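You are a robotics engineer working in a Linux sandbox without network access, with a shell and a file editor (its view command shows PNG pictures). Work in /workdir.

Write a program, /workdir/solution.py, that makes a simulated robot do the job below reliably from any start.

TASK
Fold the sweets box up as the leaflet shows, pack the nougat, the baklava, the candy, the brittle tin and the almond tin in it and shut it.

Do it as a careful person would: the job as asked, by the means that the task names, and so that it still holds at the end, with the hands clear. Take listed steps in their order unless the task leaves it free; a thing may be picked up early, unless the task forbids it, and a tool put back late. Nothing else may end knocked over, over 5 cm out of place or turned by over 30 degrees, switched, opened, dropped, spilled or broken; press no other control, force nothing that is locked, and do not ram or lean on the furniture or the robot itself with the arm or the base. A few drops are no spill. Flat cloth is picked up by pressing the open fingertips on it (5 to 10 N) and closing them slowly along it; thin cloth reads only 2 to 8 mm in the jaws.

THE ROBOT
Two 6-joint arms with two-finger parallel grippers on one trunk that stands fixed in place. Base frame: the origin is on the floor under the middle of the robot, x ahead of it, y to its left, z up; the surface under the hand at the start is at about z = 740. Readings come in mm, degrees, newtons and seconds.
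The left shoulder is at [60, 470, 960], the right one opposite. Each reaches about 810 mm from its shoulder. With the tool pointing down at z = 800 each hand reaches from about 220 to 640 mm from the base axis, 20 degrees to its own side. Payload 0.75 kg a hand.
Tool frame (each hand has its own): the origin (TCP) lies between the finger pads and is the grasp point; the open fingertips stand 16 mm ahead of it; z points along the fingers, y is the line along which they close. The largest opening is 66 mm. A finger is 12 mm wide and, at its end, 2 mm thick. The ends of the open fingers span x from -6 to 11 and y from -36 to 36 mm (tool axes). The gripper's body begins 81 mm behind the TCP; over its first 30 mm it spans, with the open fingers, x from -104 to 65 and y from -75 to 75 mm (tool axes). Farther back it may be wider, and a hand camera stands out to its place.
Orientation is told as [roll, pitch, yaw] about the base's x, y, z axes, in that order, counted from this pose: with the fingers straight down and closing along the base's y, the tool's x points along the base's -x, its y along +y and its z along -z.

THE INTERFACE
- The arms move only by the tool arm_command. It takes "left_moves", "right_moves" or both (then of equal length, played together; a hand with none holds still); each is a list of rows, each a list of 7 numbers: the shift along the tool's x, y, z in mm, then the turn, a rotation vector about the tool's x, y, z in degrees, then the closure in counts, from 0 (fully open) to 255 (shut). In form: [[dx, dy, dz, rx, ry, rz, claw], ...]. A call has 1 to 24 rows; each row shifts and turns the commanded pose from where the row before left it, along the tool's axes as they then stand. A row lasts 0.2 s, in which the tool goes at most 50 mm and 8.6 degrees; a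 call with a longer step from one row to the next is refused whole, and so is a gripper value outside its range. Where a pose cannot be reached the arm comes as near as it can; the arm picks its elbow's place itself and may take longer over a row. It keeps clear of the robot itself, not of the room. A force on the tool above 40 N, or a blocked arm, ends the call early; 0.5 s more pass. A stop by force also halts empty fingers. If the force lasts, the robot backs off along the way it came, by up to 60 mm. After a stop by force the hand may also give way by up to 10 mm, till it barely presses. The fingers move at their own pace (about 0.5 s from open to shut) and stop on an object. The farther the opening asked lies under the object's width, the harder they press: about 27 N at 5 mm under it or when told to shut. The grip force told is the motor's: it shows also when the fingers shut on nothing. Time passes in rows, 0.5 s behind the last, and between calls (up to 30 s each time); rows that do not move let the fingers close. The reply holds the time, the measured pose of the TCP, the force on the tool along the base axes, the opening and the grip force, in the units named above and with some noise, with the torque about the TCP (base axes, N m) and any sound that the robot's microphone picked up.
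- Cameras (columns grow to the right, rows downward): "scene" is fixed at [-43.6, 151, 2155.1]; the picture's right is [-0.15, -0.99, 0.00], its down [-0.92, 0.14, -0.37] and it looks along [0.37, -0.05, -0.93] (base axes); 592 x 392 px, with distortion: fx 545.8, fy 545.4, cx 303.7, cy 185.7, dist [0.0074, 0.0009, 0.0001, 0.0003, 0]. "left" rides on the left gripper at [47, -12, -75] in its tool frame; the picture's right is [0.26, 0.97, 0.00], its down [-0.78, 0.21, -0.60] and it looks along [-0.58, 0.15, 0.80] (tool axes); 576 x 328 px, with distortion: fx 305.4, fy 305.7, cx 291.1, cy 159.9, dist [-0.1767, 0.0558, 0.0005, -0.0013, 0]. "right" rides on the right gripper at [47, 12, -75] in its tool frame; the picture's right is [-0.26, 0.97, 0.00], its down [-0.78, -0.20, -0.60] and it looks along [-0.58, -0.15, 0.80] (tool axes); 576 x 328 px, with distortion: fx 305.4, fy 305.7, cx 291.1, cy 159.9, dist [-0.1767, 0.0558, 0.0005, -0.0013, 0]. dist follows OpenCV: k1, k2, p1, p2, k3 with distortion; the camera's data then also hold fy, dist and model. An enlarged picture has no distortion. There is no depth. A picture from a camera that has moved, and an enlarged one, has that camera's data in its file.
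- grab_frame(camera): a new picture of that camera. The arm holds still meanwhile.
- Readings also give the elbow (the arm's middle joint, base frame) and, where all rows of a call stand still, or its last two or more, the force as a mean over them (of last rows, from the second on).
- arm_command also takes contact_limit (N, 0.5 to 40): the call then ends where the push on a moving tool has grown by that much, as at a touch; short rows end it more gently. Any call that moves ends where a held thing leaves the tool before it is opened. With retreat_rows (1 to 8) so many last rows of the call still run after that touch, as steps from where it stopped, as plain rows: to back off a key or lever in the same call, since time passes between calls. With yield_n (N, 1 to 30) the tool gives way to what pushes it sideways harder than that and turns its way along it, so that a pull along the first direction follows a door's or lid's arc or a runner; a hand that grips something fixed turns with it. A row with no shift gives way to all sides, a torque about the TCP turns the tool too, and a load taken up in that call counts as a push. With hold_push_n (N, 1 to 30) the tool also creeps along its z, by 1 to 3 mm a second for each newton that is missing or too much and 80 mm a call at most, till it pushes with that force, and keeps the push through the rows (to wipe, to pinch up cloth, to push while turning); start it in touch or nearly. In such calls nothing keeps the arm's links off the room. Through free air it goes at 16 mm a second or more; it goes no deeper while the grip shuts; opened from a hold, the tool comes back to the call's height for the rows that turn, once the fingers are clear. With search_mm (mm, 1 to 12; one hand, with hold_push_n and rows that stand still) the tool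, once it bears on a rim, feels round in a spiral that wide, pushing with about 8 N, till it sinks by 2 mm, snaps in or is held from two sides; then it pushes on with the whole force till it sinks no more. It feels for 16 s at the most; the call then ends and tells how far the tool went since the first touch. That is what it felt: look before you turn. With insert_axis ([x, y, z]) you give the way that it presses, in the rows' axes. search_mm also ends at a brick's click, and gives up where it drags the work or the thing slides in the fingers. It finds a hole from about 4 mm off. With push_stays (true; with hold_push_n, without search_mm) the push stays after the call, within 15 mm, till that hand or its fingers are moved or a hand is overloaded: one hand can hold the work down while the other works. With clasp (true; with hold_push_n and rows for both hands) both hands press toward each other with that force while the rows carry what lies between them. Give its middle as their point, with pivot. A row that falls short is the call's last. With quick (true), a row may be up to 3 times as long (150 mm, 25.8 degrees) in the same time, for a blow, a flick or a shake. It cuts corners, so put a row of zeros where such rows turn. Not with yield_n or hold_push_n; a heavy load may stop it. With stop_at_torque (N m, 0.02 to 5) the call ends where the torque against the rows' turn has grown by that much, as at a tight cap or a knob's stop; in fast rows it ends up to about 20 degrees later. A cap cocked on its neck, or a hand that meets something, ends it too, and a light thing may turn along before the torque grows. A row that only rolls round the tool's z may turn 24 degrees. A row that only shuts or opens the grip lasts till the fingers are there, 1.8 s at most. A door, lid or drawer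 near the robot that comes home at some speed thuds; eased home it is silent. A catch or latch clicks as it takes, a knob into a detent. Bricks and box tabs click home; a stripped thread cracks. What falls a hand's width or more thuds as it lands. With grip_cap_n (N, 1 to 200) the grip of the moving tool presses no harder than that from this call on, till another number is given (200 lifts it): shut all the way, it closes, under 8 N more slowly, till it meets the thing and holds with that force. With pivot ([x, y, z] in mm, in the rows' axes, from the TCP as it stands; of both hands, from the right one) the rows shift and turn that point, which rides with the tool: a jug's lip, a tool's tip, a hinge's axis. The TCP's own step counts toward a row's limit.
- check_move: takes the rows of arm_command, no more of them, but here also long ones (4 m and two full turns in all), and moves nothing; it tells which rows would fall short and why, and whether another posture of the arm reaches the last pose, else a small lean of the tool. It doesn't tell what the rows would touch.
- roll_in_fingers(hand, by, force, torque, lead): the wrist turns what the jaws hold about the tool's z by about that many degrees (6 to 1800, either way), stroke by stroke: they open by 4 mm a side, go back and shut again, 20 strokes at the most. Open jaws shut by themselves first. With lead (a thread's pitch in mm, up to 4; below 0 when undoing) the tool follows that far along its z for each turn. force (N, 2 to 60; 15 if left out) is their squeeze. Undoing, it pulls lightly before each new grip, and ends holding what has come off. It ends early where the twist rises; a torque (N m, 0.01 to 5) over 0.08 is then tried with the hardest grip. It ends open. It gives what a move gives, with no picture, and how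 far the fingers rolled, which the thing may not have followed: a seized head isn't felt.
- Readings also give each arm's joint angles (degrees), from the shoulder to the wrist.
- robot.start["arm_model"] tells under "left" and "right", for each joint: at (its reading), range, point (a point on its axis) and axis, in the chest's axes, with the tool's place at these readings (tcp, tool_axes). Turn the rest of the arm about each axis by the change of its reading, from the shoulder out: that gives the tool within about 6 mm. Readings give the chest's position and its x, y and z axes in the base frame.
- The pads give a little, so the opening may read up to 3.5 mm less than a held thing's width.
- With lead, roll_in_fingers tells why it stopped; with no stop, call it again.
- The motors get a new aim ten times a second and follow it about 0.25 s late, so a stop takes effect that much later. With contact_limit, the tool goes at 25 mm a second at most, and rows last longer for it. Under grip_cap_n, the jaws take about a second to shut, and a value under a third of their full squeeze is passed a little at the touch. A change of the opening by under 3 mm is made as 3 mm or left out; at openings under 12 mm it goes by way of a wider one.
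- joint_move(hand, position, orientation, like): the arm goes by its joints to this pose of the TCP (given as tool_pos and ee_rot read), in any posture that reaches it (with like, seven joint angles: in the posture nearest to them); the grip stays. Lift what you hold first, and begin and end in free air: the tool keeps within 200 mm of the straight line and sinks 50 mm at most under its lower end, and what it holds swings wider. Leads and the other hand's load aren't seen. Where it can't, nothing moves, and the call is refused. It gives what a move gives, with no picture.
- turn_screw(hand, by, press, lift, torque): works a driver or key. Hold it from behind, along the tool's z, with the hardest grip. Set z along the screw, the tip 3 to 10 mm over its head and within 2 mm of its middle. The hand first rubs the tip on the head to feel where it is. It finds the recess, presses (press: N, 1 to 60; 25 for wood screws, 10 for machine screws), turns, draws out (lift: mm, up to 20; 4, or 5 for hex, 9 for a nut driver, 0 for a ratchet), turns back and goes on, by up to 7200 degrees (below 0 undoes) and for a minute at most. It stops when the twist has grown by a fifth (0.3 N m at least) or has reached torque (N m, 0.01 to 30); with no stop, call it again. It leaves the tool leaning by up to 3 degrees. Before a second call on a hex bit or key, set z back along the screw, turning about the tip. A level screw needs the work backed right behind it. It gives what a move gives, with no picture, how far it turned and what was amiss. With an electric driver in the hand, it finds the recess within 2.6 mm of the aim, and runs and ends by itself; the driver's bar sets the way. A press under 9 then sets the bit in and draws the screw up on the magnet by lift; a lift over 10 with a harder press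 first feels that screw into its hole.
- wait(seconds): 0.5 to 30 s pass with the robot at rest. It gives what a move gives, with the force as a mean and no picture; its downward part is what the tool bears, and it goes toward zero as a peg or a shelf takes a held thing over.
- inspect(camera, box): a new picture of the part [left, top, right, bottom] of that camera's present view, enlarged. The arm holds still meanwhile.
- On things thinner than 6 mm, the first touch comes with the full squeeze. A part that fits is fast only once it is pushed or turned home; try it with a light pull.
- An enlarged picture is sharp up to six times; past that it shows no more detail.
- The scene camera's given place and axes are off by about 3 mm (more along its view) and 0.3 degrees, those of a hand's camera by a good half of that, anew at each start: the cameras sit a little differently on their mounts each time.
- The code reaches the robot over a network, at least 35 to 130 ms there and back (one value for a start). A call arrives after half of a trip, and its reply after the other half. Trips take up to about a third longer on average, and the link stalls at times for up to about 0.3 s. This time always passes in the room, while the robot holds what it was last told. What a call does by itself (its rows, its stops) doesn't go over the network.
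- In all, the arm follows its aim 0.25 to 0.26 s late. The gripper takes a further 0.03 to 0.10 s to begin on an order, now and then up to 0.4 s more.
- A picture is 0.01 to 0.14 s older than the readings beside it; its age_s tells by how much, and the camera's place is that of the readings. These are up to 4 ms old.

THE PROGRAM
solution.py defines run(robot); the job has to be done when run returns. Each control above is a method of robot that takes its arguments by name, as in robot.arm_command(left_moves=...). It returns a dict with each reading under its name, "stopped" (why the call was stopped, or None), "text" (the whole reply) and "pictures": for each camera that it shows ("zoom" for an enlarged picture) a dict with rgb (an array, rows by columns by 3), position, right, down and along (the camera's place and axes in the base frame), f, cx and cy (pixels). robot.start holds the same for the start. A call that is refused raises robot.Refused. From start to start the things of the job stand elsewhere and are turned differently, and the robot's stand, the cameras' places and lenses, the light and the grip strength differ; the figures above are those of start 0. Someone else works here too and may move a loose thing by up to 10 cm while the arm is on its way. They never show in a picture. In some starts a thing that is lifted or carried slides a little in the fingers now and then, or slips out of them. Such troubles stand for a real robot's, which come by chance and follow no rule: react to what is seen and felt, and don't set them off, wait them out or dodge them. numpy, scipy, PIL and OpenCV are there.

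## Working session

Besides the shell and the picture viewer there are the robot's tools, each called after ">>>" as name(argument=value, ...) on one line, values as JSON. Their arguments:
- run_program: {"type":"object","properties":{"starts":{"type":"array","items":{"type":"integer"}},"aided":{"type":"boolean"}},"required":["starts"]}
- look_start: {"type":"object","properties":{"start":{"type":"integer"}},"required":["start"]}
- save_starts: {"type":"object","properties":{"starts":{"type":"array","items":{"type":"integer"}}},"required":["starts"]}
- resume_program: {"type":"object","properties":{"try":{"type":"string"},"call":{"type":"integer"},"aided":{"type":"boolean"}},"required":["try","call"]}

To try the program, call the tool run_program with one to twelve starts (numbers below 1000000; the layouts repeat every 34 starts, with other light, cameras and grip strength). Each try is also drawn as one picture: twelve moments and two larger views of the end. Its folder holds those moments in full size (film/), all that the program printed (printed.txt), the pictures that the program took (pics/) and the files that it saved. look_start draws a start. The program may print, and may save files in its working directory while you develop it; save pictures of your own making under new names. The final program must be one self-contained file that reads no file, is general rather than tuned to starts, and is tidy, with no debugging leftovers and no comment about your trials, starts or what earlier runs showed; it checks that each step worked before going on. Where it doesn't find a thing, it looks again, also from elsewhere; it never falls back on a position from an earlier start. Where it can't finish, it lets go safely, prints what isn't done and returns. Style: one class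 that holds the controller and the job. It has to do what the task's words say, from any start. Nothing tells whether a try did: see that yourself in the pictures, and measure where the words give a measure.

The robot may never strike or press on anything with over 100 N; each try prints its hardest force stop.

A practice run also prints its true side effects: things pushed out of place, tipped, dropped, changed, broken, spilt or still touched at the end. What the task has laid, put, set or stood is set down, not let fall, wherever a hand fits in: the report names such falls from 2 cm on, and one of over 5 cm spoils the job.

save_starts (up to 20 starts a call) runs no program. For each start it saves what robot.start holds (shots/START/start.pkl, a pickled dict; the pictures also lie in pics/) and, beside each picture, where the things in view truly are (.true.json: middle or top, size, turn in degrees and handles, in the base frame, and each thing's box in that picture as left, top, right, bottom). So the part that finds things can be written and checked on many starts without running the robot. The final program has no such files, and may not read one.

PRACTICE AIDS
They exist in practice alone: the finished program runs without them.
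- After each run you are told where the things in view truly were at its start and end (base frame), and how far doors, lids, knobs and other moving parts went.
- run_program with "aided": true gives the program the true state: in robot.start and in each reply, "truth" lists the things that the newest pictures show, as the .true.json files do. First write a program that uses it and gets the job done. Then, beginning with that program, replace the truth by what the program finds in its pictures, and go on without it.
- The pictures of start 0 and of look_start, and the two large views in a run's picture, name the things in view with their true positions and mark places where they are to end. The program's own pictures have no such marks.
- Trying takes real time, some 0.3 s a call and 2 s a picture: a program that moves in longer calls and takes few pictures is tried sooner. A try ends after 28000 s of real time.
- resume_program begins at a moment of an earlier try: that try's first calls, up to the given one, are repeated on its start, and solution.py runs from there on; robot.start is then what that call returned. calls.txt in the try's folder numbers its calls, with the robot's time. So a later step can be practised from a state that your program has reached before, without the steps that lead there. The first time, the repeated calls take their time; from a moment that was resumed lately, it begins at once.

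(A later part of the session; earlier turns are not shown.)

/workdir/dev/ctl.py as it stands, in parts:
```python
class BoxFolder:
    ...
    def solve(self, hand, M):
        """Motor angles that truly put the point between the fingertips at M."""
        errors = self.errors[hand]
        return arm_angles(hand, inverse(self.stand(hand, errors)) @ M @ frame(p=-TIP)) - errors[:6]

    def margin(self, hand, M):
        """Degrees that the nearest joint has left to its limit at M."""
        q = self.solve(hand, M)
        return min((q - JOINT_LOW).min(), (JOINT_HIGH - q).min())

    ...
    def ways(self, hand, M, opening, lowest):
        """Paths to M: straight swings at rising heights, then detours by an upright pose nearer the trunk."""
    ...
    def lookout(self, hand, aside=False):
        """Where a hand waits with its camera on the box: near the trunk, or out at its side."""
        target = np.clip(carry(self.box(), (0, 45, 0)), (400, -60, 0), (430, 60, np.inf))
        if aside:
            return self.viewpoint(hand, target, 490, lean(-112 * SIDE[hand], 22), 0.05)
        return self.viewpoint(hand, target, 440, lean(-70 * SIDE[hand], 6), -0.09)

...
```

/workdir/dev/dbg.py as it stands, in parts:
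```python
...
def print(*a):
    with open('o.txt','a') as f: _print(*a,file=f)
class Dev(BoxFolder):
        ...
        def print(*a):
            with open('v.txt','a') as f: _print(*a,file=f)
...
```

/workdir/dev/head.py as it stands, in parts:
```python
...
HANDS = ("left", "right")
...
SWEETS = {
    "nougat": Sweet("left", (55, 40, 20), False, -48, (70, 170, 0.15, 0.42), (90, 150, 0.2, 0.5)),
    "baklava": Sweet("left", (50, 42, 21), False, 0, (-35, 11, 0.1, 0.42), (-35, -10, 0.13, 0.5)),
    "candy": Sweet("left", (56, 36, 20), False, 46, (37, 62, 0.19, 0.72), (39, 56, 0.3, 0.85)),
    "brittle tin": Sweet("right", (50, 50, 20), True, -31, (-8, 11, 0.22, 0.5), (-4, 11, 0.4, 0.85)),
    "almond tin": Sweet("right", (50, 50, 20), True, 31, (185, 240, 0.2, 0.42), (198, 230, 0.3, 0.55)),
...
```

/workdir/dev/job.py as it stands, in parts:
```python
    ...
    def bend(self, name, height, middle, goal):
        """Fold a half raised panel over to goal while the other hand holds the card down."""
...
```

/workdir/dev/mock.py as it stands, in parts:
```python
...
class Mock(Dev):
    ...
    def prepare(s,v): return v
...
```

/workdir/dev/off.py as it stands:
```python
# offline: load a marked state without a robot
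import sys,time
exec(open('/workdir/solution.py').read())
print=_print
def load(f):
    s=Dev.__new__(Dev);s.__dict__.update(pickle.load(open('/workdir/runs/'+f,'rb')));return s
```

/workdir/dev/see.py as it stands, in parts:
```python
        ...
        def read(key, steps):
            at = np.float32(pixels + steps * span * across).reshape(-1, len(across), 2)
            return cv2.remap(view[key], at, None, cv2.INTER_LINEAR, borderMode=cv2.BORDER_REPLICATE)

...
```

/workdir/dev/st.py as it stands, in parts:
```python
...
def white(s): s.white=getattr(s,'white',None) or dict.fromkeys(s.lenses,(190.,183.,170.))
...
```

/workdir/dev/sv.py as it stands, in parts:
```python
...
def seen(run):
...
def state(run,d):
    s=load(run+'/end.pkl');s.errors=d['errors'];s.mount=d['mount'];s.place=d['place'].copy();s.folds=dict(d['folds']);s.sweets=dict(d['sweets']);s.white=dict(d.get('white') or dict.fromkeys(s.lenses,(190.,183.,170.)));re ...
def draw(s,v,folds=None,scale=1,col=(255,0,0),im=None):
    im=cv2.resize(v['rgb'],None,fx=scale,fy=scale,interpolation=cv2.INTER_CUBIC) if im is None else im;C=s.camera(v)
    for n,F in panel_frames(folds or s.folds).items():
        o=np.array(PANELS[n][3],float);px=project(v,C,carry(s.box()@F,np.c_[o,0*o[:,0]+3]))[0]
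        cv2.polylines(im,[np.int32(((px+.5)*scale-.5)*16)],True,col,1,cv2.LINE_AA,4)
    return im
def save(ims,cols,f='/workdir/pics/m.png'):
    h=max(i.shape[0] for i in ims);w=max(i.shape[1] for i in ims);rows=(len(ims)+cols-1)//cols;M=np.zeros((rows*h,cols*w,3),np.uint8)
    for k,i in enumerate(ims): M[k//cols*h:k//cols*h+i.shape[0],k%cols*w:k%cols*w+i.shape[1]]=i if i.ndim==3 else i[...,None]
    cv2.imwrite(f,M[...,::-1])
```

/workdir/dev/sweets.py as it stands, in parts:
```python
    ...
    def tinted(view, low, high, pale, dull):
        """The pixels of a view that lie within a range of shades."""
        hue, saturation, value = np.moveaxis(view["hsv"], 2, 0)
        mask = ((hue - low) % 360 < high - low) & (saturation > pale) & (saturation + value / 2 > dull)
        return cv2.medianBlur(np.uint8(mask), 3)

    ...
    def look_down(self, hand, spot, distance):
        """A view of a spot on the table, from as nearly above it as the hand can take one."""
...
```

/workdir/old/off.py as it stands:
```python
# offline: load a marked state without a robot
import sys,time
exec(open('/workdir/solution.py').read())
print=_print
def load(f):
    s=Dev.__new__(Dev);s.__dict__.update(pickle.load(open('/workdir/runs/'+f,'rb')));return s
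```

>>> run_program(starts=[0,7,14,18], aided=true)

```text
start 0: the program ran to its end; ended at 1668 s after 1045 calls; force stops 1, the hardest at 40 N; side effects: none; picture: runs/054_start0/film.png
truly, at the start (base frame, mm): sweets box middle [482.0, -75.0, 741.0], turned 25.0 degrees; nougat middle [338.0, 371.0, 750.0], turned -142.0 degrees; sweets box inside top [481.0, -74.0, 743.0], turned 25.0 degrees; baklava middle [515.0, 290.0, 750.0], turned 128.0 degrees; candy middle [539.0, 509.0, 750.0], turned 62.0 degrees; brittle tin middle [419.0, -350.0, 750.0], turned 176.0 degrees; almond tin middle [504.0, -422.0, 750.0], turned 51.0 degrees; sweets box lid middle [391.0, 118.0, 741.0], turned to 0.0 degrees (shut 90.0, open 0.0); sweets box left lid wing middle [300.0, 78.0, 741.0], turned to 0.0 degrees (shut 90.0, open 0.0); sweets box lid flap middle [348.0, 207.0, 741.0], turned to 0.0 degrees (shut 90.0, open 0.0); sweets box right lid wing middle [479.0, 163.0, 741.0], turned to 0.0 degrees (shut 90.0, open 0.0); sweets box back wall middle [435.0, 24.0, 741.0], turned to -0.0 degrees (shut 90.0, open 0.0); sweets box left back ear middle [337.0, -24.0, 741.0], turned to 0.0 degrees (shut 90.0, open 0.0); sweets box left side middle [383.0, -122.0, 741.0], turned to 0.0 degrees (shut 90.0, open 0.0); sweets box right back ear middle [534.0, 70.0, 741.0], turned to 0.0 degrees (shut 90.0, open 0.0); sweets box left front ear middle [431.0, -221.0, 741.0], turned to -0.0 degrees (shut 90.0, open 0.0)
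truly, at the end (base frame, mm): sweets box middle [393.0, -10.0, 741.0], turned 2.0 degrees; nougat middle [341.0, 15.0, 753.0], turned -89.0 degrees; sweets box inside top [393.0, -9.0, 743.0], turned 2.0 degrees; baklava middle [389.0, 16.0, 753.0], turned 91.0 degrees; candy middle [539.0, 509.0, 750.0], turned 62.0 degrees; brittle tin middle [419.0, -350.0, 750.0], turned 176.0 degrees; almond tin middle [504.0, -422.0, 750.0], turned 51.0 degrees; sweets box lid flap middle [388.0, 195.0, 913.0], turned to 82.1 degrees (shut 90.0, open 0.0); sweets box left lid wing middle [309.0, 145.0, 850.0], turned to 88.5 degrees (shut 90.0, open 0.0); sweets box lid middle [389.0, 161.0, 836.0], turned to 12.1 degrees (shut 90.0, open 0.0); sweets box right lid wing middle [468.0, 150.0, 850.0], turned to 90.1 degrees (shut 90.0, open 0.0); sweets box wall top middle [395.0, -91.0, 792.0], turned to 82.1 degrees (shut 90.0, open 0.0); sweets box front wall middle [396.0, -95.0, 767.0], turned to 89.5 degrees (shut 90.0, open 0.0); sweets box inner wall middle [395.0, -87.0, 768.0], turned to 97.0 degrees (shut 90.0, open 0.0); sweets box left back ear middle [334.0, 71.0, 767.0], turned to 84.9 degrees (shut 90.0, open 0.0); sweets box left side middle [309.0, -13.0, 767.0], turned to 88.8 degrees (shut 90.0, open 0.0)
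truly, parts that move: sweets box lid turns from 90 (shut) to 0 (open) degrees: 0 at the start, -1.9 to 29.7 on the way, 12.1 at the end; sweets box left lid wing turns from 90 (shut) to 0 (open) degrees: 0 at the start, 0 to 149.3 on the way, 88.5 at the end; sweets box lid flap turns from 90 (shut) to 0 (open) degrees: 0 at the start, 0 to 138.9 on the way, 82.1 at the end; sweets box right lid wing turns from 90 (shut) to 0 (open) degrees: 0 at the start, 0 to 152.4 on the way, 90.1 at the end; sweets box back wall turns from 90 (shut) to 0 (open) degrees: -0 at the start, -0.5 to 67.7 on the way, 39.9 at the end; sweets box left back ear turns from 90 (shut) to 0 (open) degrees: 0 at the start, -14.2 to 143.9 on the way, 84.9 at the end; sweets box left side turns from 90 (shut) to 0 (open) degrees: 0 at the start, 0 to 141.4 on the way, 88.8 at the end; sweets box right back ear turns from 90 (shut) to 0 (open) degrees: 0 at the start, -11.1 to 144 on the way, 85 at the end

start 7: the program ran to its end; ended at 1683 s after 1038 calls; force stops 1, the hardest at 40 N; side effects: none; picture: runs/054_start7/film.png
truly, at the start (base frame, mm): sweets box middle [457.0, -113.0, 741.0], turned 36.0 degrees; nougat middle [585.0, 304.0, 750.0], turned 9.0 degrees; sweets box inside top [456.0, -111.0, 743.0], turned 36.0 degrees; baklava middle [565.0, 401.0, 750.0], turned 62.0 degrees; candy middle [440.0, 248.0, 750.0], turned 5.0 degrees; brittle tin middle [571.0, -394.0, 750.0], turned -145.0 degrees; almond tin middle [340.0, -349.0, 750.0], turned -32.0 degrees; sweets box left back ear middle [305.0, -89.0, 741.0], turned to 0.0 degrees (shut 90.0, open 0.0); sweets box left side middle [369.0, -177.0, 741.0], turned to 0.0 degrees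 (shut 90.0, open 0.0); sweets box back wall middle [392.0, -24.0, 741.0], turned to -0.0 degrees (shut 90.0, open 0.0); sweets box lid flap middle [272.0, 140.0, 741.0], turned to 0.0 degrees (shut 90.0, open 0.0); sweets box lid middle [331.0, 60.0, 741.0], turned to -0.0 degrees (shut 90.0, open 0.0); sweets box left lid wing middle [249.0, 4.0, 741.0], turned to 0.0 degrees (shut 90.0, open 0.0); sweets box right lid wing middle [409.0, 121.0, 741.0], turned to 0.0 degrees (shut 90.0, open 0.0); sweets box left front ear middle [434.0, -266.0, 741.0], turned to -0.0 degrees (shut 90.0, open 0.0); sweets box front wall middle [522.0, -201.0, 741.0], turned to -0.0 degrees (shut 90.0, open 0.0)
truly, at the end (base frame, mm): sweets box middle [388.0, -14.0, 741.0], turned 1.0 degrees; nougat middle [337.0, 14.0, 753.0], turned -89.0 degrees; sweets box inside top [388.0, -12.0, 743.0], turned 1.0 degrees; baklava middle [565.0, 401.0, 750.0], turned 62.0 degrees; brittle tin middle [571.0, -394.0, 750.0], turned -145.0 degrees; almond tin middle [340.0, -349.0, 750.0], turned -32.0 degrees; sweets box lid flap middle [386.0, 206.0, 906.0], turned to 75.6 degrees (shut 90.0, open 0.0); sweets box left lid wing middle [307.0, 151.0, 846.0], turned to 89.4 degrees (shut 90.0, open 0.0); sweets box lid middle [386.0, 163.0, 831.0], turned to 8.2 degrees (shut 90.0, open 0.0); sweets box right lid wing middle [465.0, 152.0, 846.0], turned to 93.7 degrees (shut 90.0, open 0.0); sweets box wall top middle [389.0, -95.0, 792.0], turned to 75.3 degrees (shut 90.0, open 0.0); sweets box front wall middle [389.0, -98.0, 767.0], turned to 89.6 degrees (shut 90.0, open 0.0); sweets box inner wall middle [389.0, -91.0, 769.0], turned to 103.6 degrees (shut 90.0, open 0.0); sweets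 box left side middle [304.0, -15.0, 767.0], turned to 88.5 degrees (shut 90.0, open 0.0); sweets box left back ear middle [331.0, 69.0, 767.0], turned to 84.2 degrees (shut 90.0, open 0.0); sweets box back wall middle [387.0, 90.0, 757.0], turned to 38.7 degrees (shut 90.0, open 0.0)
truly, parts that move: sweets box left back ear turns from 90 (shut) to 0 (open) degrees: 0 at the start, -17.5 to 141.3 on the way, 84.2 at the end; sweets box left side turns from 90 (shut) to 0 (open) degrees: 0 at the start, 0 to 142.5 on the way, 88.5 at the end; sweets box back wall turns from 90 (shut) to 0 (open) degrees: -0 at the start, -1 to 60.1 on the way, 38.7 at the end; sweets box lid flap turns from 90 (shut) to 0 (open) degrees: 0 at the start, 0 to 128.5 on the way, 75.6 at the end; sweets box lid turns from 90 (shut) to 0 (open) degrees: -0 at the start, -0.1 to 26.6 on the way, 8.2 at the end; sweets box left lid wing turns from 90 (shut) to 0 (open) degrees: 0 at the start, 0 to 150.5 on the way, 89.4 at the end; sweets box right lid wing turns from 90 (shut) to 0 (open) degrees: 0 at the start, 0 to 158.3 on the way, 93.7 at the end; sweets box left front ear turns from 90 (shut) to 0 (open) degrees: -0 at the start, -17.6 to 140.3 on the way, 89.8 at the end

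start 14: the program ran to its end; ended at 1013 s after 594 calls; force stops 1, the hardest at 40 N; side effects: none; picture: runs/054_start14/film.png
truly, at the start (base frame, mm): sweets box middle [405.0, 50.0, 741.0], turned 173.0 degrees; nougat middle [522.0, 362.0, 750.0], turned 110.0 degrees; sweets box inside top [405.0, 48.0, 743.0], turned 173.0 degrees; baklava middle [693.0, 388.0, 750.0], turned -102.0 degrees; candy middle [303.0, 342.0, 750.0], turned 28.0 degrees; brittle tin middle [460.0, -336.0, 750.0], turned -134.0 degrees; almond tin middle [566.0, -322.0, 750.0], turned -179.0 degrees; sweets box right back ear middle [283.0, -45.0, 741.0], turned to 0.0 degrees (shut 90.0, open 0.0); sweets box right lid wing middle [280.0, -153.0, 741.0], turned to 0.0 degrees (shut 90.0, open 0.0); sweets box right front ear middle [310.0, 172.0, 741.0], turned to -0.0 degrees (shut 90.0, open 0.0); sweets box back wall middle [391.0, -59.0, 741.0], turned to -0.0 degrees (shut 90.0, open 0.0); sweets box lid middle [379.0, -162.0, 741.0], turned to 0.0 degrees (shut 90.0, open 0.0); sweets box front wall middle [418.0, 158.0, 741.0], turned to -0.0 degrees (shut 90.0, open 0.0); sweets box wall top middle [422.0, 186.0, 741.0], turned to -0.0 degrees (shut 90.0, open 0.0); sweets box right side middle [296.0, 63.0, 741.0], turned to 0.0 degrees (shut 90.0, open 0.0); sweets box inner wall middle [425.0, 214.0, 741.0], turned to 0.0 degrees (shut 90.0, open 0.0)
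truly, at the end (base frame, mm): sweets box middle [396.0, 70.0, 742.0], turned 177.0 degrees; nougat middle [522.0, 362.0, 750.0], turned 110.0 degrees; sweets box inside top [396.0, 68.0, 743.0], turned 177.0 degrees; baklava middle [693.0, 388.0, 750.0], turned -102.0 degrees; candy middle [303.0, 342.0, 750.0], turned 28.0 degrees; brittle tin middle [450.0, -374.0, 750.0], turned -146.0 degrees; almond tin middle [566.0, -322.0, 750.0], turned -179.0 degrees; sweets box wall top middle [401.0, 151.0, 792.0], turned to 78.3 degrees (shut 90.0, open 0.0); sweets box right lid wing middle [304.0, -141.0, 761.0], turned to 91.3 degrees (shut 90.0, open 0.0); sweets box right front ear middle [345.0, 154.0, 767.0], turned to 89.6 degrees (shut 90.0, open 0.0); sweets box front wall middle [401.0, 154.0, 767.0], turned to 89.6 degrees (shut 90.0, open 0.0); sweets box inner wall middle [401.0, 147.0, 768.0], turned to 100.7 degrees (shut 90.0, open 0.0); sweets box lid middle [383.0, -143.0, 741.0], turned to 0.1 degrees (shut 90.0, open 0.0); sweets box right side middle [312.0, 75.0, 767.0], turned to 88.6 degrees (shut 90.0, open 0.0); sweets box lid flap middle [378.0, -242.0, 742.0], turned to 0.6 degrees (shut 90.0, open 0.0); sweets box left front ear middle [456.0, 148.0, 767.0], turned to 89.6 degrees (shut 90.0, open 0.0)
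truly, parts that move: sweets box right back ear turns from 90 (shut) to 0 (open) degrees: 0 at the start, -14 to 141.8 on the way, 77.5 at the end; sweets box right lid wing turns from 90 (shut) to 0 (open) degrees: 0 at the start, 0 to 153.8 on the way, 91.3 at the end; sweets box right front ear turns from 90 (shut) to 0 (open) degrees: -0 at the start, -14 to 138.5 on the way, 89.6 at the end; sweets box back wall turns from 90 (shut) to 0 (open) degrees: -0 at the start, -1.1 to 0.1 on the way, -0.1 at the end; sweets box lid turns from 90 (shut) to 0 (open) degrees: 0 at the start, -0.1 to 0.6 on the way, 0.1 at the end; sweets box front wall turns from 90 (shut) to 0 (open) degrees: -0 at the start, -0.2 to 90.8 on the way, 89.6 at the end; sweets box wall top turns from 90 (shut) to 0 (open) degrees: -0 at the start, -0.8 to 79.6 on the way, 78.3 at the end; sweets box right side turns from 90 (shut) to 0 (open) degrees: 0 at the start, 0 to 141.3 on the way, 88.6 at the end

start 18: the program ran to its end; ended at 1722 s after 946 calls; force stops 1, the hardest at 44 N; side effects: none; picture: runs/054_start18/film.png
truly, at the start (base frame, mm): sweets box middle [324.0, 38.0, 741.0], turned 141.0 degrees; nougat middle [288.0, 317.0, 750.0], turned 46.0 degrees; sweets box inside top [323.0, 36.0, 743.0], turned 141.0 degrees; baklava middle [639.0, 360.0, 750.0], turned 114.0 degrees; candy middle [442.0, 332.0, 750.0], turned 8.0 degrees; brittle tin middle [257.0, -348.0, 750.0], turned 90.0 degrees; almond tin middle [534.0, -456.0, 750.0], turned 179.0 degrees; sweets box left back ear middle [341.0, -115.0, 741.0], turned to 0.0 degrees (shut 90.0, open 0.0); sweets box left lid wing middle [265.0, -193.0, 741.0], turned to 0.0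 degrees (shut 90.0, open 0.0); sweets box back wall middle [255.0, -48.0, 741.0], turned to -0.0 degrees (shut 90.0, open 0.0); sweets box left side middle [409.0, -31.0, 741.0], turned to -0.0 degrees (shut 90.0, open 0.0); sweets box lid middle [190.0, -129.0, 741.0], turned to -0.0 degrees (shut 90.0, open 0.0); sweets box right front ear middle [307.0, 192.0, 741.0], turned to -0.0 degrees (shut 90.0, open 0.0); sweets box inner wall middle [427.0, 167.0, 741.0], turned to -0.0 degrees (shut 90.0, open 0.0); sweets box right back ear middle [171.0, 21.0, 741.0], turned to 0.0 degrees (shut 90.0, open 0.0); sweets box wall top middle [410.0, 145.0, 741.0], turned to -0.0 degrees (shut 90.0, open 0.0)
truly, at the end (base frame, mm): sweets box middle [387.0, 8.0, 741.0], turned 180.0 degrees; nougat middle [432.0, 31.0, 753.0], turned -90.0 degrees; sweets box inside top [387.0, 7.0, 743.0], turned 180.0 degrees; baklava middle [639.0, 360.0, 750.0], turned 114.0 degrees; candy middle [442.0, 332.0, 750.0], turned 8.0 degrees; brittle tin middle [257.0, -348.0, 750.0], turned 90.0 degrees; almond tin middle [534.0, -456.0, 750.0], turned 179.0 degrees; sweets box lid flap middle [387.0, -198.0, 913.0], turned to 77.2 degrees (shut 90.0, open 0.0); sweets box right lid wing middle [307.0, -150.0, 848.0], turned to 88.9 degrees (shut 90.0, open 0.0); sweets box lid middle [387.0, -164.0, 834.0], turned to 16.9 degrees (shut 90.0, open 0.0); sweets box left lid wing middle [465.0, -150.0, 848.0], turned to 92.9 degrees (shut 90.0, open 0.0); sweets box wall top middle [387.0, 89.0, 793.0], turned to 72.8 degrees (shut 90.0, open 0.0); sweets box right front ear middle [331.0, 89.0, 767.0], turned to 89.8 degrees (shut 90.0, open 0.0); sweets box inner wall middle [387.0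, 86.0, 769.0], turned to 106.0 degrees (shut 90.0, open 0.0); sweets box front wall middle [387.0, 93.0, 767.0], turned to 89.7 degrees (shut 90.0, open 0.0); sweets box left front ear middle [442.0, 89.0, 767.0], turned to 89.6 degrees (shut 90.0, open 0.0)
truly, parts that move: sweets box left back ear turns from 90 (shut) to 0 (open) degrees: 0 at the start, -8.3 to 142.9 on the way, 84.7 at the end; sweets box left lid wing turns from 90 (shut) to 0 (open) degrees: 0 at the start, 0 to 156.8 on the way, 92.9 at the end; sweets box back wall turns from 90 (shut) to 0 (open) degrees: -0 at the start, -2 to 54.2 on the way, 36 at the end; sweets box left side turns from 90 (shut) to 0 (open) degrees: -0 at the start, -0 to 138.6 on the way, 88.6 at the end; sweets box lid turns from 90 (shut) to 0 (open) degrees: -0 at the start, -0.6 to 40.4 on the way, 16.9 at the end; sweets box right front ear turns from 90 (shut) to 0 (open) degrees: -0 at the start, -16.2 to 139.8 on the way, 89.8 at the end; sweets box inner wall turns from 90 (shut) to 0 (open) degrees: -0 at the start, -0 to 124.5 on the way, 106 at the end; sweets box right back ear turns from 90 (shut) to 0 (open) degrees: 0 at the start, -16.2 to 141.4 on the way, 83.8 at the end
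```

```bash
cd /workdir; cat > v.sh <<'E'
#!/bin/bash
# v.sh RUN FROMPATTERN [width] [exclude] [count]
sed -E 's/ +/ /g; s/\[ /[/g; s/\. / /g; s/\.\]/]/g; s/ \]/]/g' /workdir/runs/$1/o.txt | sed -n "/$2/,\$p" | grep -v -E "${4:-share|down x|shut x}" | cut -c1-${3:-150} | head -${5:-400}
E
chmod +x v.sh; for k in 0 7 18; do echo == $k; ./v.sh 054_start$k 'MARK back' 140 'zzz'; done; echo == 14; ./v.sh 054_start14 'MARK bears' 190
```

```text
== 0
MARK back call 771 t 1335.1 real 1181
MARK step5 call 771 t 1335.1 real 1181
tow (array([-0., -25., 3]), array([0., 0., -1]))
775 dragged tip [-13 51.8 2.7] e [3.6 -2.2 -0.3] F [-1.9 -7.8 12.7] w 39.9 | 393 -10 741 2.0 inner=97.0 front=89.5 rim=82.1 side-=88.8 fear-
 share 0.54
785 SEE [391.6 -7 1.8] err [-1.5 3.2 0.3] back=47 lid=3(12) side-=91(89) wing-=85(89)
788 SWEET nougat [336.1 373.4 37.8] 0.7 true [338.0, 371.0, 750.0, -142.0, 0]
transfer nougat 16.3 [0 0 -1] [0 0 -1]
791 SWEET nougat [336.6 373.1 38.5] 0.8 true [338.0, 371.0, 750.0, -142.0, 0]
797 grip 7.3 tip [-41.1 380.9 8.4] e [2.1 -0.6 1.4] F [0.9 -0.1 -0.4] w 54.6 | 393 -10 741 2.0 lid=12.1 flap=82.1 wing-=88.6 wing+=90.1 rim=
801 SWEET nougat 29.0 [341.2 10.6 91.2] 4.3 true [342.0, 15.0, 778.0, -88.0, 0]
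803 set tip [-48.2 26.9 11.2] e [-0.2 0.9 1.2] F [-2 3.3 0.9] w 54.6 | 393 -10 741 2.0 side-=88.8 bear-=84.9 back=39.9 fear-=89.6 inner=97.0
808 SWEET nougat [340.2 17.4 89.7] 1.0 true [341.0, 15.0, 753.0, -89.0, 0]
 share 0.53
817 SEE [391.6 -6.9 1.8] err [-1.7 3.3 0.3] back=40 lid=12(12) flap=80(82) side-=94(89) bear-=82(85) wing-=85(88)
820 SWEET baklava [450.3 349.6 89.2] 0.4 true [452.0, 347.0, 750.0, 89.0, 0]
transfer baklava 17.3 [0 0 -1] [0 0 -1]
823 SWEET baklava [450.6 350.1 89.5] 0.6 true [452.0, 347.0, 750.0, 89.0, 0]
826 grip 5.3 tip [71.5 353.9 7] e [1.5 -1.1 -0] F [0.4 -0.2 0.5] w 49.7 | 393 -10 741 2.0 lid=12.1 wing+=90.1 flap=82.1 back=39.9 wing-=88.5
833 SWEET baklava 29.0 [393.5 12.4 92] 6.3 true [391.0, 14.0, 782.0, 91.0, 0]
835 set tip [-0 27.1 10] e [-0 1.1 0] F [-0.7 1.7 0.2] w 49.7 | 393 -10 741 2.0 back=39.9 bear+=85.0 bear-=84.9 side+=88.8 side-=88.8 inner=
840 SWEET baklava [388.3 19.6 90.4] 1.0 true [389.0, 16.0, 753.0, 91.0, 0]
 share 0.53
849 SEE [391.7 -7.2 1.7] err [-1.6 3 0.2] side-=94(89) bear-=81(85) wing-=84(88)
852 SWEET candy None inf true [539.0, 509.0, 750.0, 62.0, 0]
found candy scene [535.3 510.8 64.9] 0.9
856 SWEET candy None inf true [539.0, 509.0, 750.0, 62.0, 0]
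found candy scene [534.9 511.2 66.5] 1.0
860 SWEET candy None inf true [539.0, 509.0, 750.0, 62.0, 0]
found candy scene [535.7 511.6 65.6] 1.0
864 SWEET candy None inf true [539.0, 509.0, 750.0, 62.0, 0]
found candy scene [535.4 511.6 65.2] 0.8
868 SWEET candy None inf true [539.0, 509.0, 750.0, 62.0, 0]
found candy scene [535.5 511.5 65.4] 0.9
Trouble: the candy cannot be made out
 share 0.54
881 SEE [391.9 -7.5 1.8] err [-1.5 2.7 0.3] flap=79(82) side-=94(89) bear-=81(85) wing-=83(88)
884 SWEET candy None inf true [539.0, 509.0, 750.0, 62.0, 0]
found candy scene [535.6 510.9 64.5] 0.8
888 SWEET candy None inf true [539.0, 509.0, 750.0, 62.0, 0]
found candy scene [535.4 510.9 64.2] 0.7
892 SWEET candy None inf true [539.0, 509.0, 750.0, 62.0, 0]
found candy scene [536.1 511.3 64.5] 0.9
896 SWEET candy None inf true [539.0, 509.0, 750.0, 62.0, 0]
found candy scene [535.6 512 65.7] 0.9
900 SWEET candy None inf true [539.0, 509.0, 750.0, 62.0, 0]
found candy scene [535.9 512.1 65.5] 1.0
Trouble: the candy cannot be made out
 share 0.54
913 SEE [391.7 -7.1 1.8] err [-1.6 3.1 0.3] flap=79(82) side-=94(89) bear-=81(85) wing-=83(88)
916 SWEET candy None inf true [539.0, 509.0, 750.0, 62.0, 0]
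found candy scene [535.5 511.1 65.4] 0.8
920 SWEET candy None inf true [539.0, 509.0, 750.0, 62.0, 0]
found candy scene [535.3 511.6 65.1] 0.8
924 SWEET candy None inf true [539.0, 509.0, 750.0, 62.0, 0]
found candy scene [535.7 511 64.7] 0.9
928 SWEET candy None inf true [539.0, 509.0, 750.0, 62.0, 0]
found candy scene [535.6 511.1 64.1] 0.7
932 SWEET candy None inf true [539.0, 509.0, 750.0, 62.0, 0]
found candy scene [536.2 511.4 64.7] 0.9
Trouble: the candy cannot be made out
 share 0.54
945 SEE [391.8 -7.3 1.7] err [-1.6 2.9 0.3] side-=94(89) bear-=81(85) wing-=82(88)
948 SWEET candy None inf true [539.0, 509.0, 750.0, 62.0, 0]
found candy scene [535.6 511.4 65.8] 0.9
952 SWEET candy None inf true [539.0, 509.0, 750.0, 62.0, 0]
found candy scene [535.7 512 65.5] 1.0
956 SWEET candy None inf true [539.0, 509.0, 750.0, 62.0, 0]
found candy scene [535.8 511.3 65] 1.1
960 SWEET candy None inf true [539.0, 509.0, 750.0, 62.0, 0]
found candy scene [535.4 511.5 65] 0.8
964 SWEET candy None inf true [539.0, 509.0, 750.0, 62.0, 0]
found candy scene [535.6 511 64.3] 0.6
Trouble: the candy cannot be made out
 share 0.54
977 SEE [391.9 -7.4 1.7] err [-1.5 2.9 0.2] side-=94(89) bear-=81(85) wing-=83(88)
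980 SWEET candy None inf true [539.0, 509.0, 750.0, 62.0, 0]
found candy scene [535.3 511.9 65.1] 0.9
984 SWEET candy None inf true [539.0, 509.0, 750.0, 62.0, 0]
found candy scene [535.4 511.9 65] 0.8
988 SWEET candy None inf true [539.0, 509.0, 750.0, 62.0, 0]
found candy scene [535 511.9 65.7] 0.9
992 SWEET candy None inf true [539.0, 509.0, 750.0, 62.0, 0]
found candy scene [534.7 511.3 66] 0.9
996 SWEET candy None inf true [539.0, 509.0, 750.0, 62.0, 0]
found candy scene [535.3 511.5 65.3] 0.8
Trouble: the candy cannot be made out
 share 0.54
1009 SEE [391.7 -7.4 1.7] err [-1.7 2.8 0.2] side-=94(89) bear-=81(85) wing-=83(88)
1012 SWEET candy None inf true [539.0, 509.0, 750.0, 62.0, 0]
found candy scene [535.7 511.7 65.5] 1.0
1016 SWEET candy None inf true [539.0, 509.0, 750.0, 62.0, 0]
found candy scene [535.9 511.2 64.3] 1.0
1020 SWEET candy None inf true [539.0, 509.0, 750.0, 62.0, 0]
found candy scene [535.9 511.2 64.7] 0.8
1024 SWEET candy None inf true [539.0, 509.0, 750.0, 62.0, 0]
found candy scene [535.3 511.5 65.2] 0.8
1028 SWEET candy None inf true [539.0, 509.0, 750.0, 62.0, 0]
found candy scene [535.2 511.3 61] 1.2
Trouble: the candy cannot be made out
 share 0.54
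1041 SEE [391.7 -7.3 1.8] err [-1.6 2.9 0.3] flap=79(82) side-=94(89) bear-=81(85) wing-=83(88)
Stopped, because the candy is not in its place Not done: packing, shutting.
MARK end call 1045 t 1667.7 real 1499
== 7
MARK back call 798 t 1374.4 real 1194
MARK step5 call 798 t 1374.4 real 1194
tow (array([0., -25., 3]), array([0., 0., -1]))
802 dragged tip [-13.6 50.2 2.6] e [-0.7 -1.8 -0.4] F [-1.9 -8 9.8] w 40.0 | 388 -11 741 1.0 inner=103.6 front=89.6 rim=75.3 side-=88.5 fear
 share 0.57
812 SEE [387.4 -11.7 0.4] err [0.2 0.3 -0.1] rim=80(75) inner=99(104) lid=3(8) flap=79(76) wing-=86(89)
815 SWEET nougat [587.6 304.3 8.3] 0.6 true [585.0, 304.0, 750.0, 9.0, 0]
transfer nougat 13.7 [0 -0.3 -1] [-0.3 -0 -1]
819 SWEET nougat [587.5 304 8.2] 0.6 true [585.0, 304.0, 750.0, 9.0, 0]
825 grip 6.4 tip [203.9 313.1 8.8] e [1.4 0.6 0.4] F [-1.5 1.1 1.1] w 54.5 | 387 -12 741 0.0 wing+=93.7 lid=8.3 flap=75.6 rim=75.3 bear+=85.
832 SWEET nougat 29.0 [331.5 10.3 93.8] 3.3 true [336.0, 15.0, 775.0, -89.0, 3]
834 set tip [-48.7 25.4 15.3] e [1.1 -0.6 4] F [1.5 -0.4 5.9] w 54.5 | 388 -14 741 1.0 side-=88.5 bear-=84.2 back=38.7 fear-=89.8 bear+=85.8
839 SWEET nougat [337.3 15.1 89.5] 0.8 true [337.0, 14.0, 753.0, -89.0, 0]
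 share 0.58
848 SEE [388.7 -13.3 0.5] err [0.7 0.7 -0.2] rim=80(75) inner=99(104) back=39 lid=8(8) bear-=88 wing-=85(89)
851 SWEET baklava None inf true [565.0, 401.0, 750.0, 62.0, 0]
found baklava scene [568 403.7 60.2] 0.7
855 SWEET baklava None inf true [565.0, 401.0, 750.0, 62.0, 0]
found baklava scene [567.6 402.4 60.1] 0.8
859 SWEET baklava None inf true [565.0, 401.0, 750.0, 62.0, 0]
found baklava scene [567.5 402.5 61] 0.8
863 SWEET baklava None inf true [565.0, 401.0, 750.0, 62.0, 0]
found baklava scene [567.8 402.2 59.5] 0.8
867 SWEET baklava None inf true [565.0, 401.0, 750.0, 62.0, 0]
found baklava scene [567.4 402.2 60.2] 0.7
Trouble: the baklava cannot be made out
 share 0.58
879 SEE [388.5 -13.2 0.5] err [0.3 0.6 -0.2] rim=80(75) inner=99(104) wing-=86(89)
882 SWEET baklava None inf true [565.0, 401.0, 750.0, 62.0, 0]
found baklava scene [568 403.8 60.3] 0.7
886 SWEET baklava None inf true [565.0, 401.0, 750.0, 62.0, 0]
found baklava scene [568 401.8 58.9] 0.9
890 SWEET baklava None inf true [565.0, 401.0, 750.0, 62.0, 0]
found baklava scene [568.4 402.9 58.1] 0.8
894 SWEET baklava None inf true [565.0, 401.0, 750.0, 62.0, 0]
found baklava scene [568.2 402.9 58.9] 0.8
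898 SWEET baklava None inf true [565.0, 401.0, 750.0, 62.0, 0]
found baklava scene [566.7 400.6 61.4] 0.8
Trouble: the baklava cannot be made out
 share 0.57
910 SEE [388.3 -13.4 0.5] err [0.1 0.5 -0.2] rim=80(75) inner=99(104) wing-=86(89)
913 SWEET baklava None inf true [565.0, 401.0, 750.0, 62.0, 0]
found baklava scene [568.5 403.9 59.1] 0.8
917 SWEET baklava None inf true [565.0, 401.0, 750.0, 62.0, 0]
found baklava scene [567.4 402.2 60.2] 0.7
921 SWEET baklava None inf true [565.0, 401.0, 750.0, 62.0, 0]
found baklava scene [567.4 402 61.2] 0.8
925 SWEET baklava None inf true [565.0, 401.0, 750.0, 62.0, 0]
found baklava scene [567.4 402.2 61.1] 0.8
929 SWEET baklava None inf true [565.0, 401.0, 750.0, 62.0, 0]
found baklava scene [569.1 404.6 57.9] 0.7
Trouble: the baklava cannot be made out
 share 0.59
941 SEE [388.4 -13 0.5] err [0.3 0.8 -0.2] rim=80(75) inner=99(104) wing-=86(89)
944 SWEET baklava None inf true [565.0, 401.0, 750.0, 62.0, 0]
found baklava scene [568 403.8 60.3] 0.7
948 SWEET baklava None inf true [565.0, 401.0, 750.0, 62.0, 0]
found baklava scene [568.5 404 59.3] 0.8
952 SWEET baklava None inf true [565.0, 401.0, 750.0, 62.0, 0]
found baklava scene [567.6 402.5 60.1] 0.8
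956 SWEET baklava None inf true [565.0, 401.0, 750.0, 62.0, 0]
found baklava scene [567.8 401.8 59.1] 0.9
960 SWEET baklava None inf true [565.0, 401.0, 750.0, 62.0, 0]
found baklava scene [567.2 401.5 60.2] 0.7
Trouble: the baklava cannot be made out
 share 0.58
972 SEE [388.4 -13.4 0.5] err [0.2 0.5 -0.1] rim=80(75) inner=99(104) wing-=86(89)
975 SWEET baklava None inf true [565.0, 401.0, 750.0, 62.0, 0]
found baklava scene [567.3 402.1 61.1] 0.8
979 SWEET baklava None inf true [565.0, 401.0, 750.0, 62.0, 0]
found baklava scene [568.6 403.5 57.7] 0.8
983 SWEET baklava None inf true [565.0, 401.0, 750.0, 62.0, 0]
found baklava scene [567.3 402.7 61.5] 0.8
987 SWEET baklava None inf true [565.0, 401.0, 750.0, 62.0, 0]
found baklava scene [567.5 401.9 60.2] 0.8
991 SWEET baklava None inf true [565.0, 401.0, 750.0, 62.0, 0]
found baklava scene [566.9 401.6 61.4] 0.8
Trouble: the baklava cannot be made out
 share 0.58
1003 SEE [388.3 -13.3 0.5] err [0.1 0.6 -0.1] rim=80(75) inner=99(104) wing-=86(89)
1006 SWEET baklava None inf true [565.0, 401.0, 750.0, 62.0, 0]
found baklava scene [568 402.1 59.1] 0.9
1010 SWEET baklava None inf true [565.0, 401.0, 750.0, 62.0, 0]
found baklava scene [567.4 401.8 60.3] 0.8
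1014 SWEET baklava None inf true [565.0, 401.0, 750.0, 62.0, 0]
found baklava scene [567.7 403.5 61.3] 0.6
1018 SWEET baklava None inf true [565.0, 401.0, 750.0, 62.0, 0]
found baklava scene [568 404.1 61.1] 0.7
1022 SWEET baklava None inf true [565.0, 401.0, 750.0, 62.0, 0]
found baklava scene [566.8 401.1 61.6] 0.8
Trouble: the baklava cannot be made out
 share 0.58
1034 SEE [388.4 -13.3 0.5] err [0.2 0.6 -0.1] rim=80(75) inner=99(104) wing-=86(89)
Stopped, because the baklava is not in its place Not done: packing, shutting.
MARK end call 1038 t 1683.0 real 1502
== 18
MARK back call 842 t 1506.2 real 1278
MARK step5 call 842 t 1506.2 real 1278
tow (array([0., -25., 3]), array([0., 0., -1]))
846 dragged tip [11.9 48.6 -0.5] e [4.9 2.3 -3.5] F [2.3 -5.8 5] w 40.3 | 387 9 741 -180.0 inner=106.0 front=89.7 rim=72.8 side+=88.4 fear+=
 share 0.53
856 SEE [385.8 9.8 180.1] err [-1 1.1 0.2] rim=80(73) inner=99(106) back=36 flap=74(77)
859 SWEET nougat [375.6 397.8 90] 0.7 true [374.0, 400.0, 750.0, -90.0, 0]
transfer nougat 15.2 [0 0 -1] [0 0 -1]
862 SWEET nougat [374 398 90.1] 0.9 true [374.0, 400.0, 750.0, -90.0, 0]
868 grip 6.1 tip [7.6 -387.2 8.4] e [-3.2 1.1 1.4] F [-1 0.5 0.1] w 54.6 | 387 9 741 -180.0 flap=77.2 wing-=92.9 lid=16.9 wing+=88.9 front=8
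872 SWEET nougat 29.0 [430.4 26.6 90.6] 3.1 true [432.0, 32.0, 778.0, -90.0, 1]
874 set tip [-48.8 -20.4 11] e [-0.8 0.6 1] F [-2.1 2.4 2.4] w 54.6 | 387 8 741 180.0 side-=88.6 fear-=89.6 inner=106.0 front=89.7 rim=72.8 
879 SWEET nougat [432.7 32.2 90.2] 0.8 true [432.0, 31.0, 753.0, -90.0, 0]
 share 0.55
888 SEE [385.7 8.9 180.2] err [-1.1 0.6 0.2] rim=80(73) inner=99(106) flap=78(77) wing+=83(89)
Trouble: the left hand has no way to where it has to go
 share 0.55
897 SEE [386.2 9 180.1] err [-0.8 0.7 0.1] rim=80(73) inner=99(106) wing+=83(89)
Trouble: the left hand has no way to where it has to go
 share 0.55
906 SEE [386.3 8.7 180.1] err [-0.7 0.5 0.1] rim=80(73) inner=99(106) wing+=83(89)
Trouble: the left hand has no way to where it has to go
 share 0.56
915 SEE [386.1 8.8 180.1] err [-0.9 0.6 0.1] rim=80(73) inner=99(106) wing+=83(89)
Trouble: the left hand has no way to where it has to go
 share 0.55
924 SEE [386.1 8.8 180.1] err [-0.9 0.6 0.1] rim=80(73) inner=99(106) wing+=83(89)
Trouble: the left hand has no way to where it has to go
 share 0.55
933 SEE [386 8.9 180.1] err [-1 0.7 0.1] rim=80(73) inner=99(106) wing+=84(89)
Trouble: the left hand has no way to where it has to go
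 share 0.55
942 SEE [386.1 8.6 180.1] err [-0.9 0.3 0.1] rim=80(73) inner=99(106) wing+=83(89)
Stopped, because the baklava is not in its place Not done: packing, shutting.
MARK end call 946 t 1721.7 real 1510
== 14
MARK bears call 451 t 779.8 real 658
pinch right wing ('right', 0, 0, 1) 16.6
460 roll 38.7 tip [96.4 227.5 16.6] e [0.5 -0.5 -0.3] F [6.3 0.3 21] w 38.8 | 407 69 742 -180.0 wing+=42.2 bear+=77.5 bear-=84.3 side+=88.7 rim=78.5
472 SEE [403.3 66.7 180.9] err [-3.5 -1.1 0.3] wing+=22(21)
plan right wing 5.5 [5.5 4] left [0.4 -0.5 -0.8] [15.9 -5] [-4.3 224.5 5.6] [-0.2 0.5 -0.8] 66.0
496 got 143 off 2.1 gain 0.96 tip [47.3 212.7 19.6] e [0.1 -0.3 -2.6] F [7 -5.3 4.1] w 22.8 | 407 68 742 -179.0 wing+=150.6 bear+=77.5 bear-=84.2 side+=88.7 side-=88.7
497 dwelt tip [45.8 212.2 18.9] e [-1.4 -0.8 -3.3] F [5.8 -2.8 2.8] w 22.8 | 407 68 742 -179.0 wing+=153.8 bear+=77.5 bear-=84.2 side+=88.7 side-=88.7
510 SEE [403.1 66.9 180.8] err [-3.7 -1.3 0.2] wing+=90(92)
MARK right_wing call 510 t 885.5 real 742
pinch left wing ('right', -25, 0, -1) 14.5
520 roll 37.9 tip [-84.8 205.5 12.3] e [6.1 2.5 -5.6] F [-6.1 -2.2 15] w 28.1 | 403 68 742 179.0 wing-=9.2 bear-=84.1 back=-0.7 wing+=91.3 bear+=77.5 side-=88.7 side+=88.7
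531 SEE [400.4 69.9 179.1] err [-3.3 -1.1 0.2] wing-=9(9)
pinch left wing ('right', 0, 0, -1) 15.7
539 roll 38.2 tip [-87.8 230.2 16.2] e [2.7 2.2 -1.3] F [-5.6 -4.3 18.9] w 37.6 | 401 71 742 177.0 wing-=50.9 bear-=84.1 wing+=91.3 bear+=77.5 side-=88.7 rim=78.4
Trouble: stopped in row 2 (right hand): the force on the tool passed its limit at 40 N (the readings are from after the stop); the commanded pose is now the measured one
554 SEE [392.9 69 176.8] err [-3.1 -1.1 0.1] wing-=26(26)
plan left wing 6.2 [6.2 7] right [-0.5 0 -0.9] [6.2 -6.8] [5.3 186.7 5.6] [0 -0.6 -0.8] 66.0
Trouble: the right hand has no way to where it has to go
563 SEE [392.8 68.9 176.8] err [-3.2 -1.2 0.1] wing-=26(26)
plan left wing 6.2 [6.5 7] right [-0.5 0 -0.9] [6.2 -6.8] [5.3 186.7 5.6] [0 -0.6 -0.8] 66.0
Trouble: the right hand has no way to where it has to go
572 SEE [393 69 176.8] err [-3.1 -1.1 0.1] wing-=26(26)
plan left wing 6.3 [6.5 7] right [-0.5 0 -0.9] [6.3 -6.8] [5.3 186.7 5.6] [0 -0.6 -0.8] 66.0
Trouble: the right hand has no way to where it has to go
581 SEE [393.1 69 176.7] err [-2.9 -1.1 0.1] wing-=26(26)
plan left wing 6.3 [6.3 7] right [-0.5 0 -0.9] [6.3 -6.8] [5.3 186.7 5.6] [0 -0.6 -0.8] 66.0
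Trouble: the right hand has no way to where it has to go
590 SEE [393 68.8 176.8] err [-3.1 -1.3 0.1] wing-=26(26)
Stopped, because the left wing does not stay up Not done: the back wall and the lid, packing, shutting.
MARK end call 594 t 1013.0 real 856
```

```bash
cd /workdir; for k in 0 7 18; do echo == $k; ./v.sh 054_start$k 'blank' 175 'zzz' | sed '/MARK back/q' | grep -B2 -A1 Trouble | grep -v share; done; cat > /tmp/a.py <<'E'
exec(open('/workdir/dev/sv.py').read())
ims=[]
for run,calls in (('054_start0',(852,801,833,840)),('054_start7',(851,832))):
    for d in seen(run):
        if d['kind']=='sweet' and d['call'] in calls:
            s=state(run,d);v=s.prepare(d['views'][0]);im=v['rgb'].copy();n=d['name']
            e=s.tinted(v,*SWEETS[n].shades);im[(e>0)&(cv2.erode(e,None)==0)]=(0,0,255);e=s.tinted(v,*SWEETS[n].mark);im[(e>0)&(cv2.erode(e,None)==0)]=(255,0,0);ims.append(im[:260,90:490]);print(n,v['hsv'][120:135,280:295].mean((0,1)).round(2).tolist(),s.white['left'])
save(ims,3)
E
python3 /tmp/a.py
```

```text
== 0
251 down x -4.9 tip [-108.6 -24.9 1.7] e [0.2 -0 -0.1] F [-0.1 -1.2 21.8] w 58.8 | 404 -78 741 1.0 side+=82.9 fear+=-1.2
252 shut x -3.5 z 3.3 p 21 g 15.1 tip [-107.6 -24.7 1.7] e [-1.5 0.3 -0.2] F [-12.1 -6.3 27.8] w 54.2 | 403 -78 741 1.0 side+=82.8 fear+=-1.2
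Trouble: stopped in row 2 (right hand): the force on the tool passed its limit at 40 N (the readings are from after the stop); the commanded pose is now the measured one
== 7
transfer candy 20.2 [0 0 -1] [0 0 -1]
36 SWEET candy None inf true [440.0, 248.0, 750.0, 5.0, 0]
Trouble: the candy is not where it was
--
250 shut x -4.2 z 2.8 p 24 g 13.7 tip [-107 0.5 1.5] e [-0.8 0.5 0.1] F [-3 3.7 17.1] w 54.5 | 395 -76 741 1.0 bear-=0.7 side+=84.6
251 roll 39.1 tip [-102 0.1 18.9] e [-1.1 0.1 -1.1] F [-6.3 0.4 24.3] w 46.3 | 397 -76 741 1.0 side-=41.7 bear-=0.7 front=0.8 side+=84.4 fear+=-5.1
Trouble: stopped in row 2 (right hand): the force on the tool passed its limit at 40 N (the readings are from after the stop); the commanded pose is now the measured one
== 18
541 shut x -2.9 z 3.8 p 24 g 15.0 tip [99.2 228.4 2.4] e [0.7 0.4 -0.2] F [9.7 2.8 26.7] w 45.2 | 398 69 742 -178.0 bear+=76.9 bear-=85.0 side+=88.7 rim=79.2
542 roll 38.9 tip [95.8 228.7 17.2] e [1.5 0.7 -0.7] F [7.4 1.1 23.2] w 39.0 | 398 69 742 -178.0 wing+=42.6 bear+=76.9 bear-=85.0 side+=88.7 rim=79.1
Trouble: stopped in row 2 (right hand): the force on the tool passed its limit at 44 N (the readings are from after the stop); the commanded pose is now the measured one
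nougat [131.22999572753906, 0.3199999928474426, 0.9700000286102295] [182. 172. 157.]
baklava [328.29998779296875, 0.20000000298023224, 1.0800000429153442] [189. 178. 162.]
baklava [328.3399963378906, 0.20000000298023224, 1.0499999523162842] [189. 178. 162.]
candy [39.970001220703125, 0.25, 1.100000023841858] [183. 173. 158.]
nougat [158.32000732421875, 0.2800000011920929, 1.0800000429153442] [157. 151. 135.]
baklava [285.1499938964844, 0.1599999964237213, 1.4900000095367432] [147. 141. 126.]
```

View /workdir/pics/m.png

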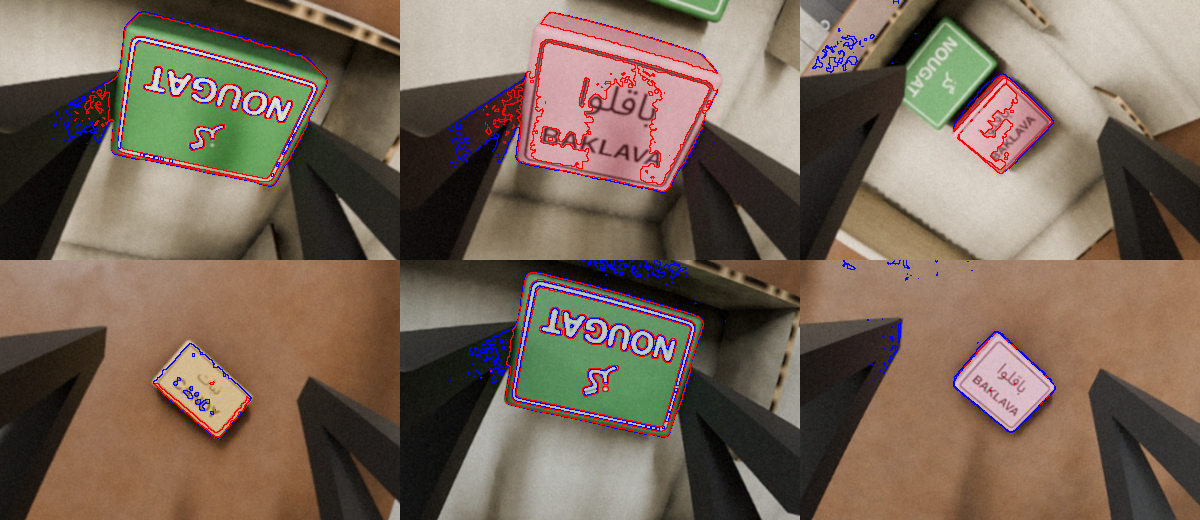

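```bash
cd /workdir; cat > /tmp/a.py <<'E'
exec(open('/workdir/dev/sv.py').read())
def tr(s,hand,M,opening,**k):
    print('q0',s.solve(hand,s.goal[hand]),'q1',s.solve(hand,M),M[:3,3],M[:3,2],s.margin(hand,M),s.far_edge)
    for i,p in enumerate(s.ways(hand,M,opening,90)):
        m=[s.margin(hand,X) for X,_,_ in p];j=np.argmin(m)
        if i<2 or i==7: print(i,len(p),j,round(min(m),1),s.solve(hand,p[j][0]))
    raise Failed
Dev.travel=tr
s=load('054_start18/end.pkl');s.goal={h:s.lookout(h,True) for h in HANDS};print(s.sweets['baklava'])
try: s.look_down('left',s.sweets['baklava'],200)
except Failed: pass
s=load('054_start14/end.pkl');s.goal={h:s.lookout(h,True) for h in HANDS}
try: s.bend(('wing',-1),42,228,141)
except Failed: pass
for run in('054_start7','054_start0'):
    print([tuple(np.int32(d['white']['left'])) for d in seen(run) if d['kind']=='box'][:26:3])
E
python3 /tmp/a.py 2>&1 | sed 's/np.int32//g' | cut -c1-250
```

```text
[ 249.6 -373.    90.2]
q0 [  16.    14.1   87.3   24.2   81.2 -102.3] q1 [ 78.7  72.9  12.   -3.4 124.2 -15.8] [ 234.8 -364.8  851.9] [ 0.   0.5 -0.9] -4.923561204800933 615.0
0 23 22 -4.9 [ 78.7  72.9  12.   -3.4 124.2 -15.8]
1 23 12 -6.8 [ 78.6  68.2  12.   -3.8 128.8 -16.5]
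7 25 24 -4.9 [ 78.7  72.9  12.   -3.4 124.2 -15.8]
plan left wing 6.2 [6.4 7. ] right [-0.5  0.  -0.9] [ 6.2 -6.8] [  5.3 186.7   5.6] [ 0.  -0.6 -0.8] 66.0
q0 [ 15.2  14.   88.   23.6  79.6 -99.3] q1 [ 26.7  69.2  11.2  17.8 121.5 127.6] [ 509.9 -181.1  872.7] [-0.5  0.  -0.9] -2.7525783252776552 640.0
0 29 28 -2.8 [ 26.7  69.2  11.2  17.8 121.5 127.6]
1 29 27 -2.8 [ 26.5  68.7  11.2  18.1 121.6 124. ]
7 30 29 -2.8 [ 26.7  69.2  11.2  17.8 121.5 127.6]
[((202), (203), (198)), ((200), (201), (196)), ((195), (196), (191)), ((207), (208), (203)), ((198), (198), (193)), ((185), (185), (180)), ((197), (197), (190)), ((201), (201), (195)), ((195), (194), (187))]
[((193), (187), (178)), ((208), (202), (192)), ((208), (201), (192)), ((201), (195), (186)), ((213), (206), (196)), ((210), (203), (193)), ((209), (202), (191)), ((203), (196), (186)), ((189), (183), (172))]
```

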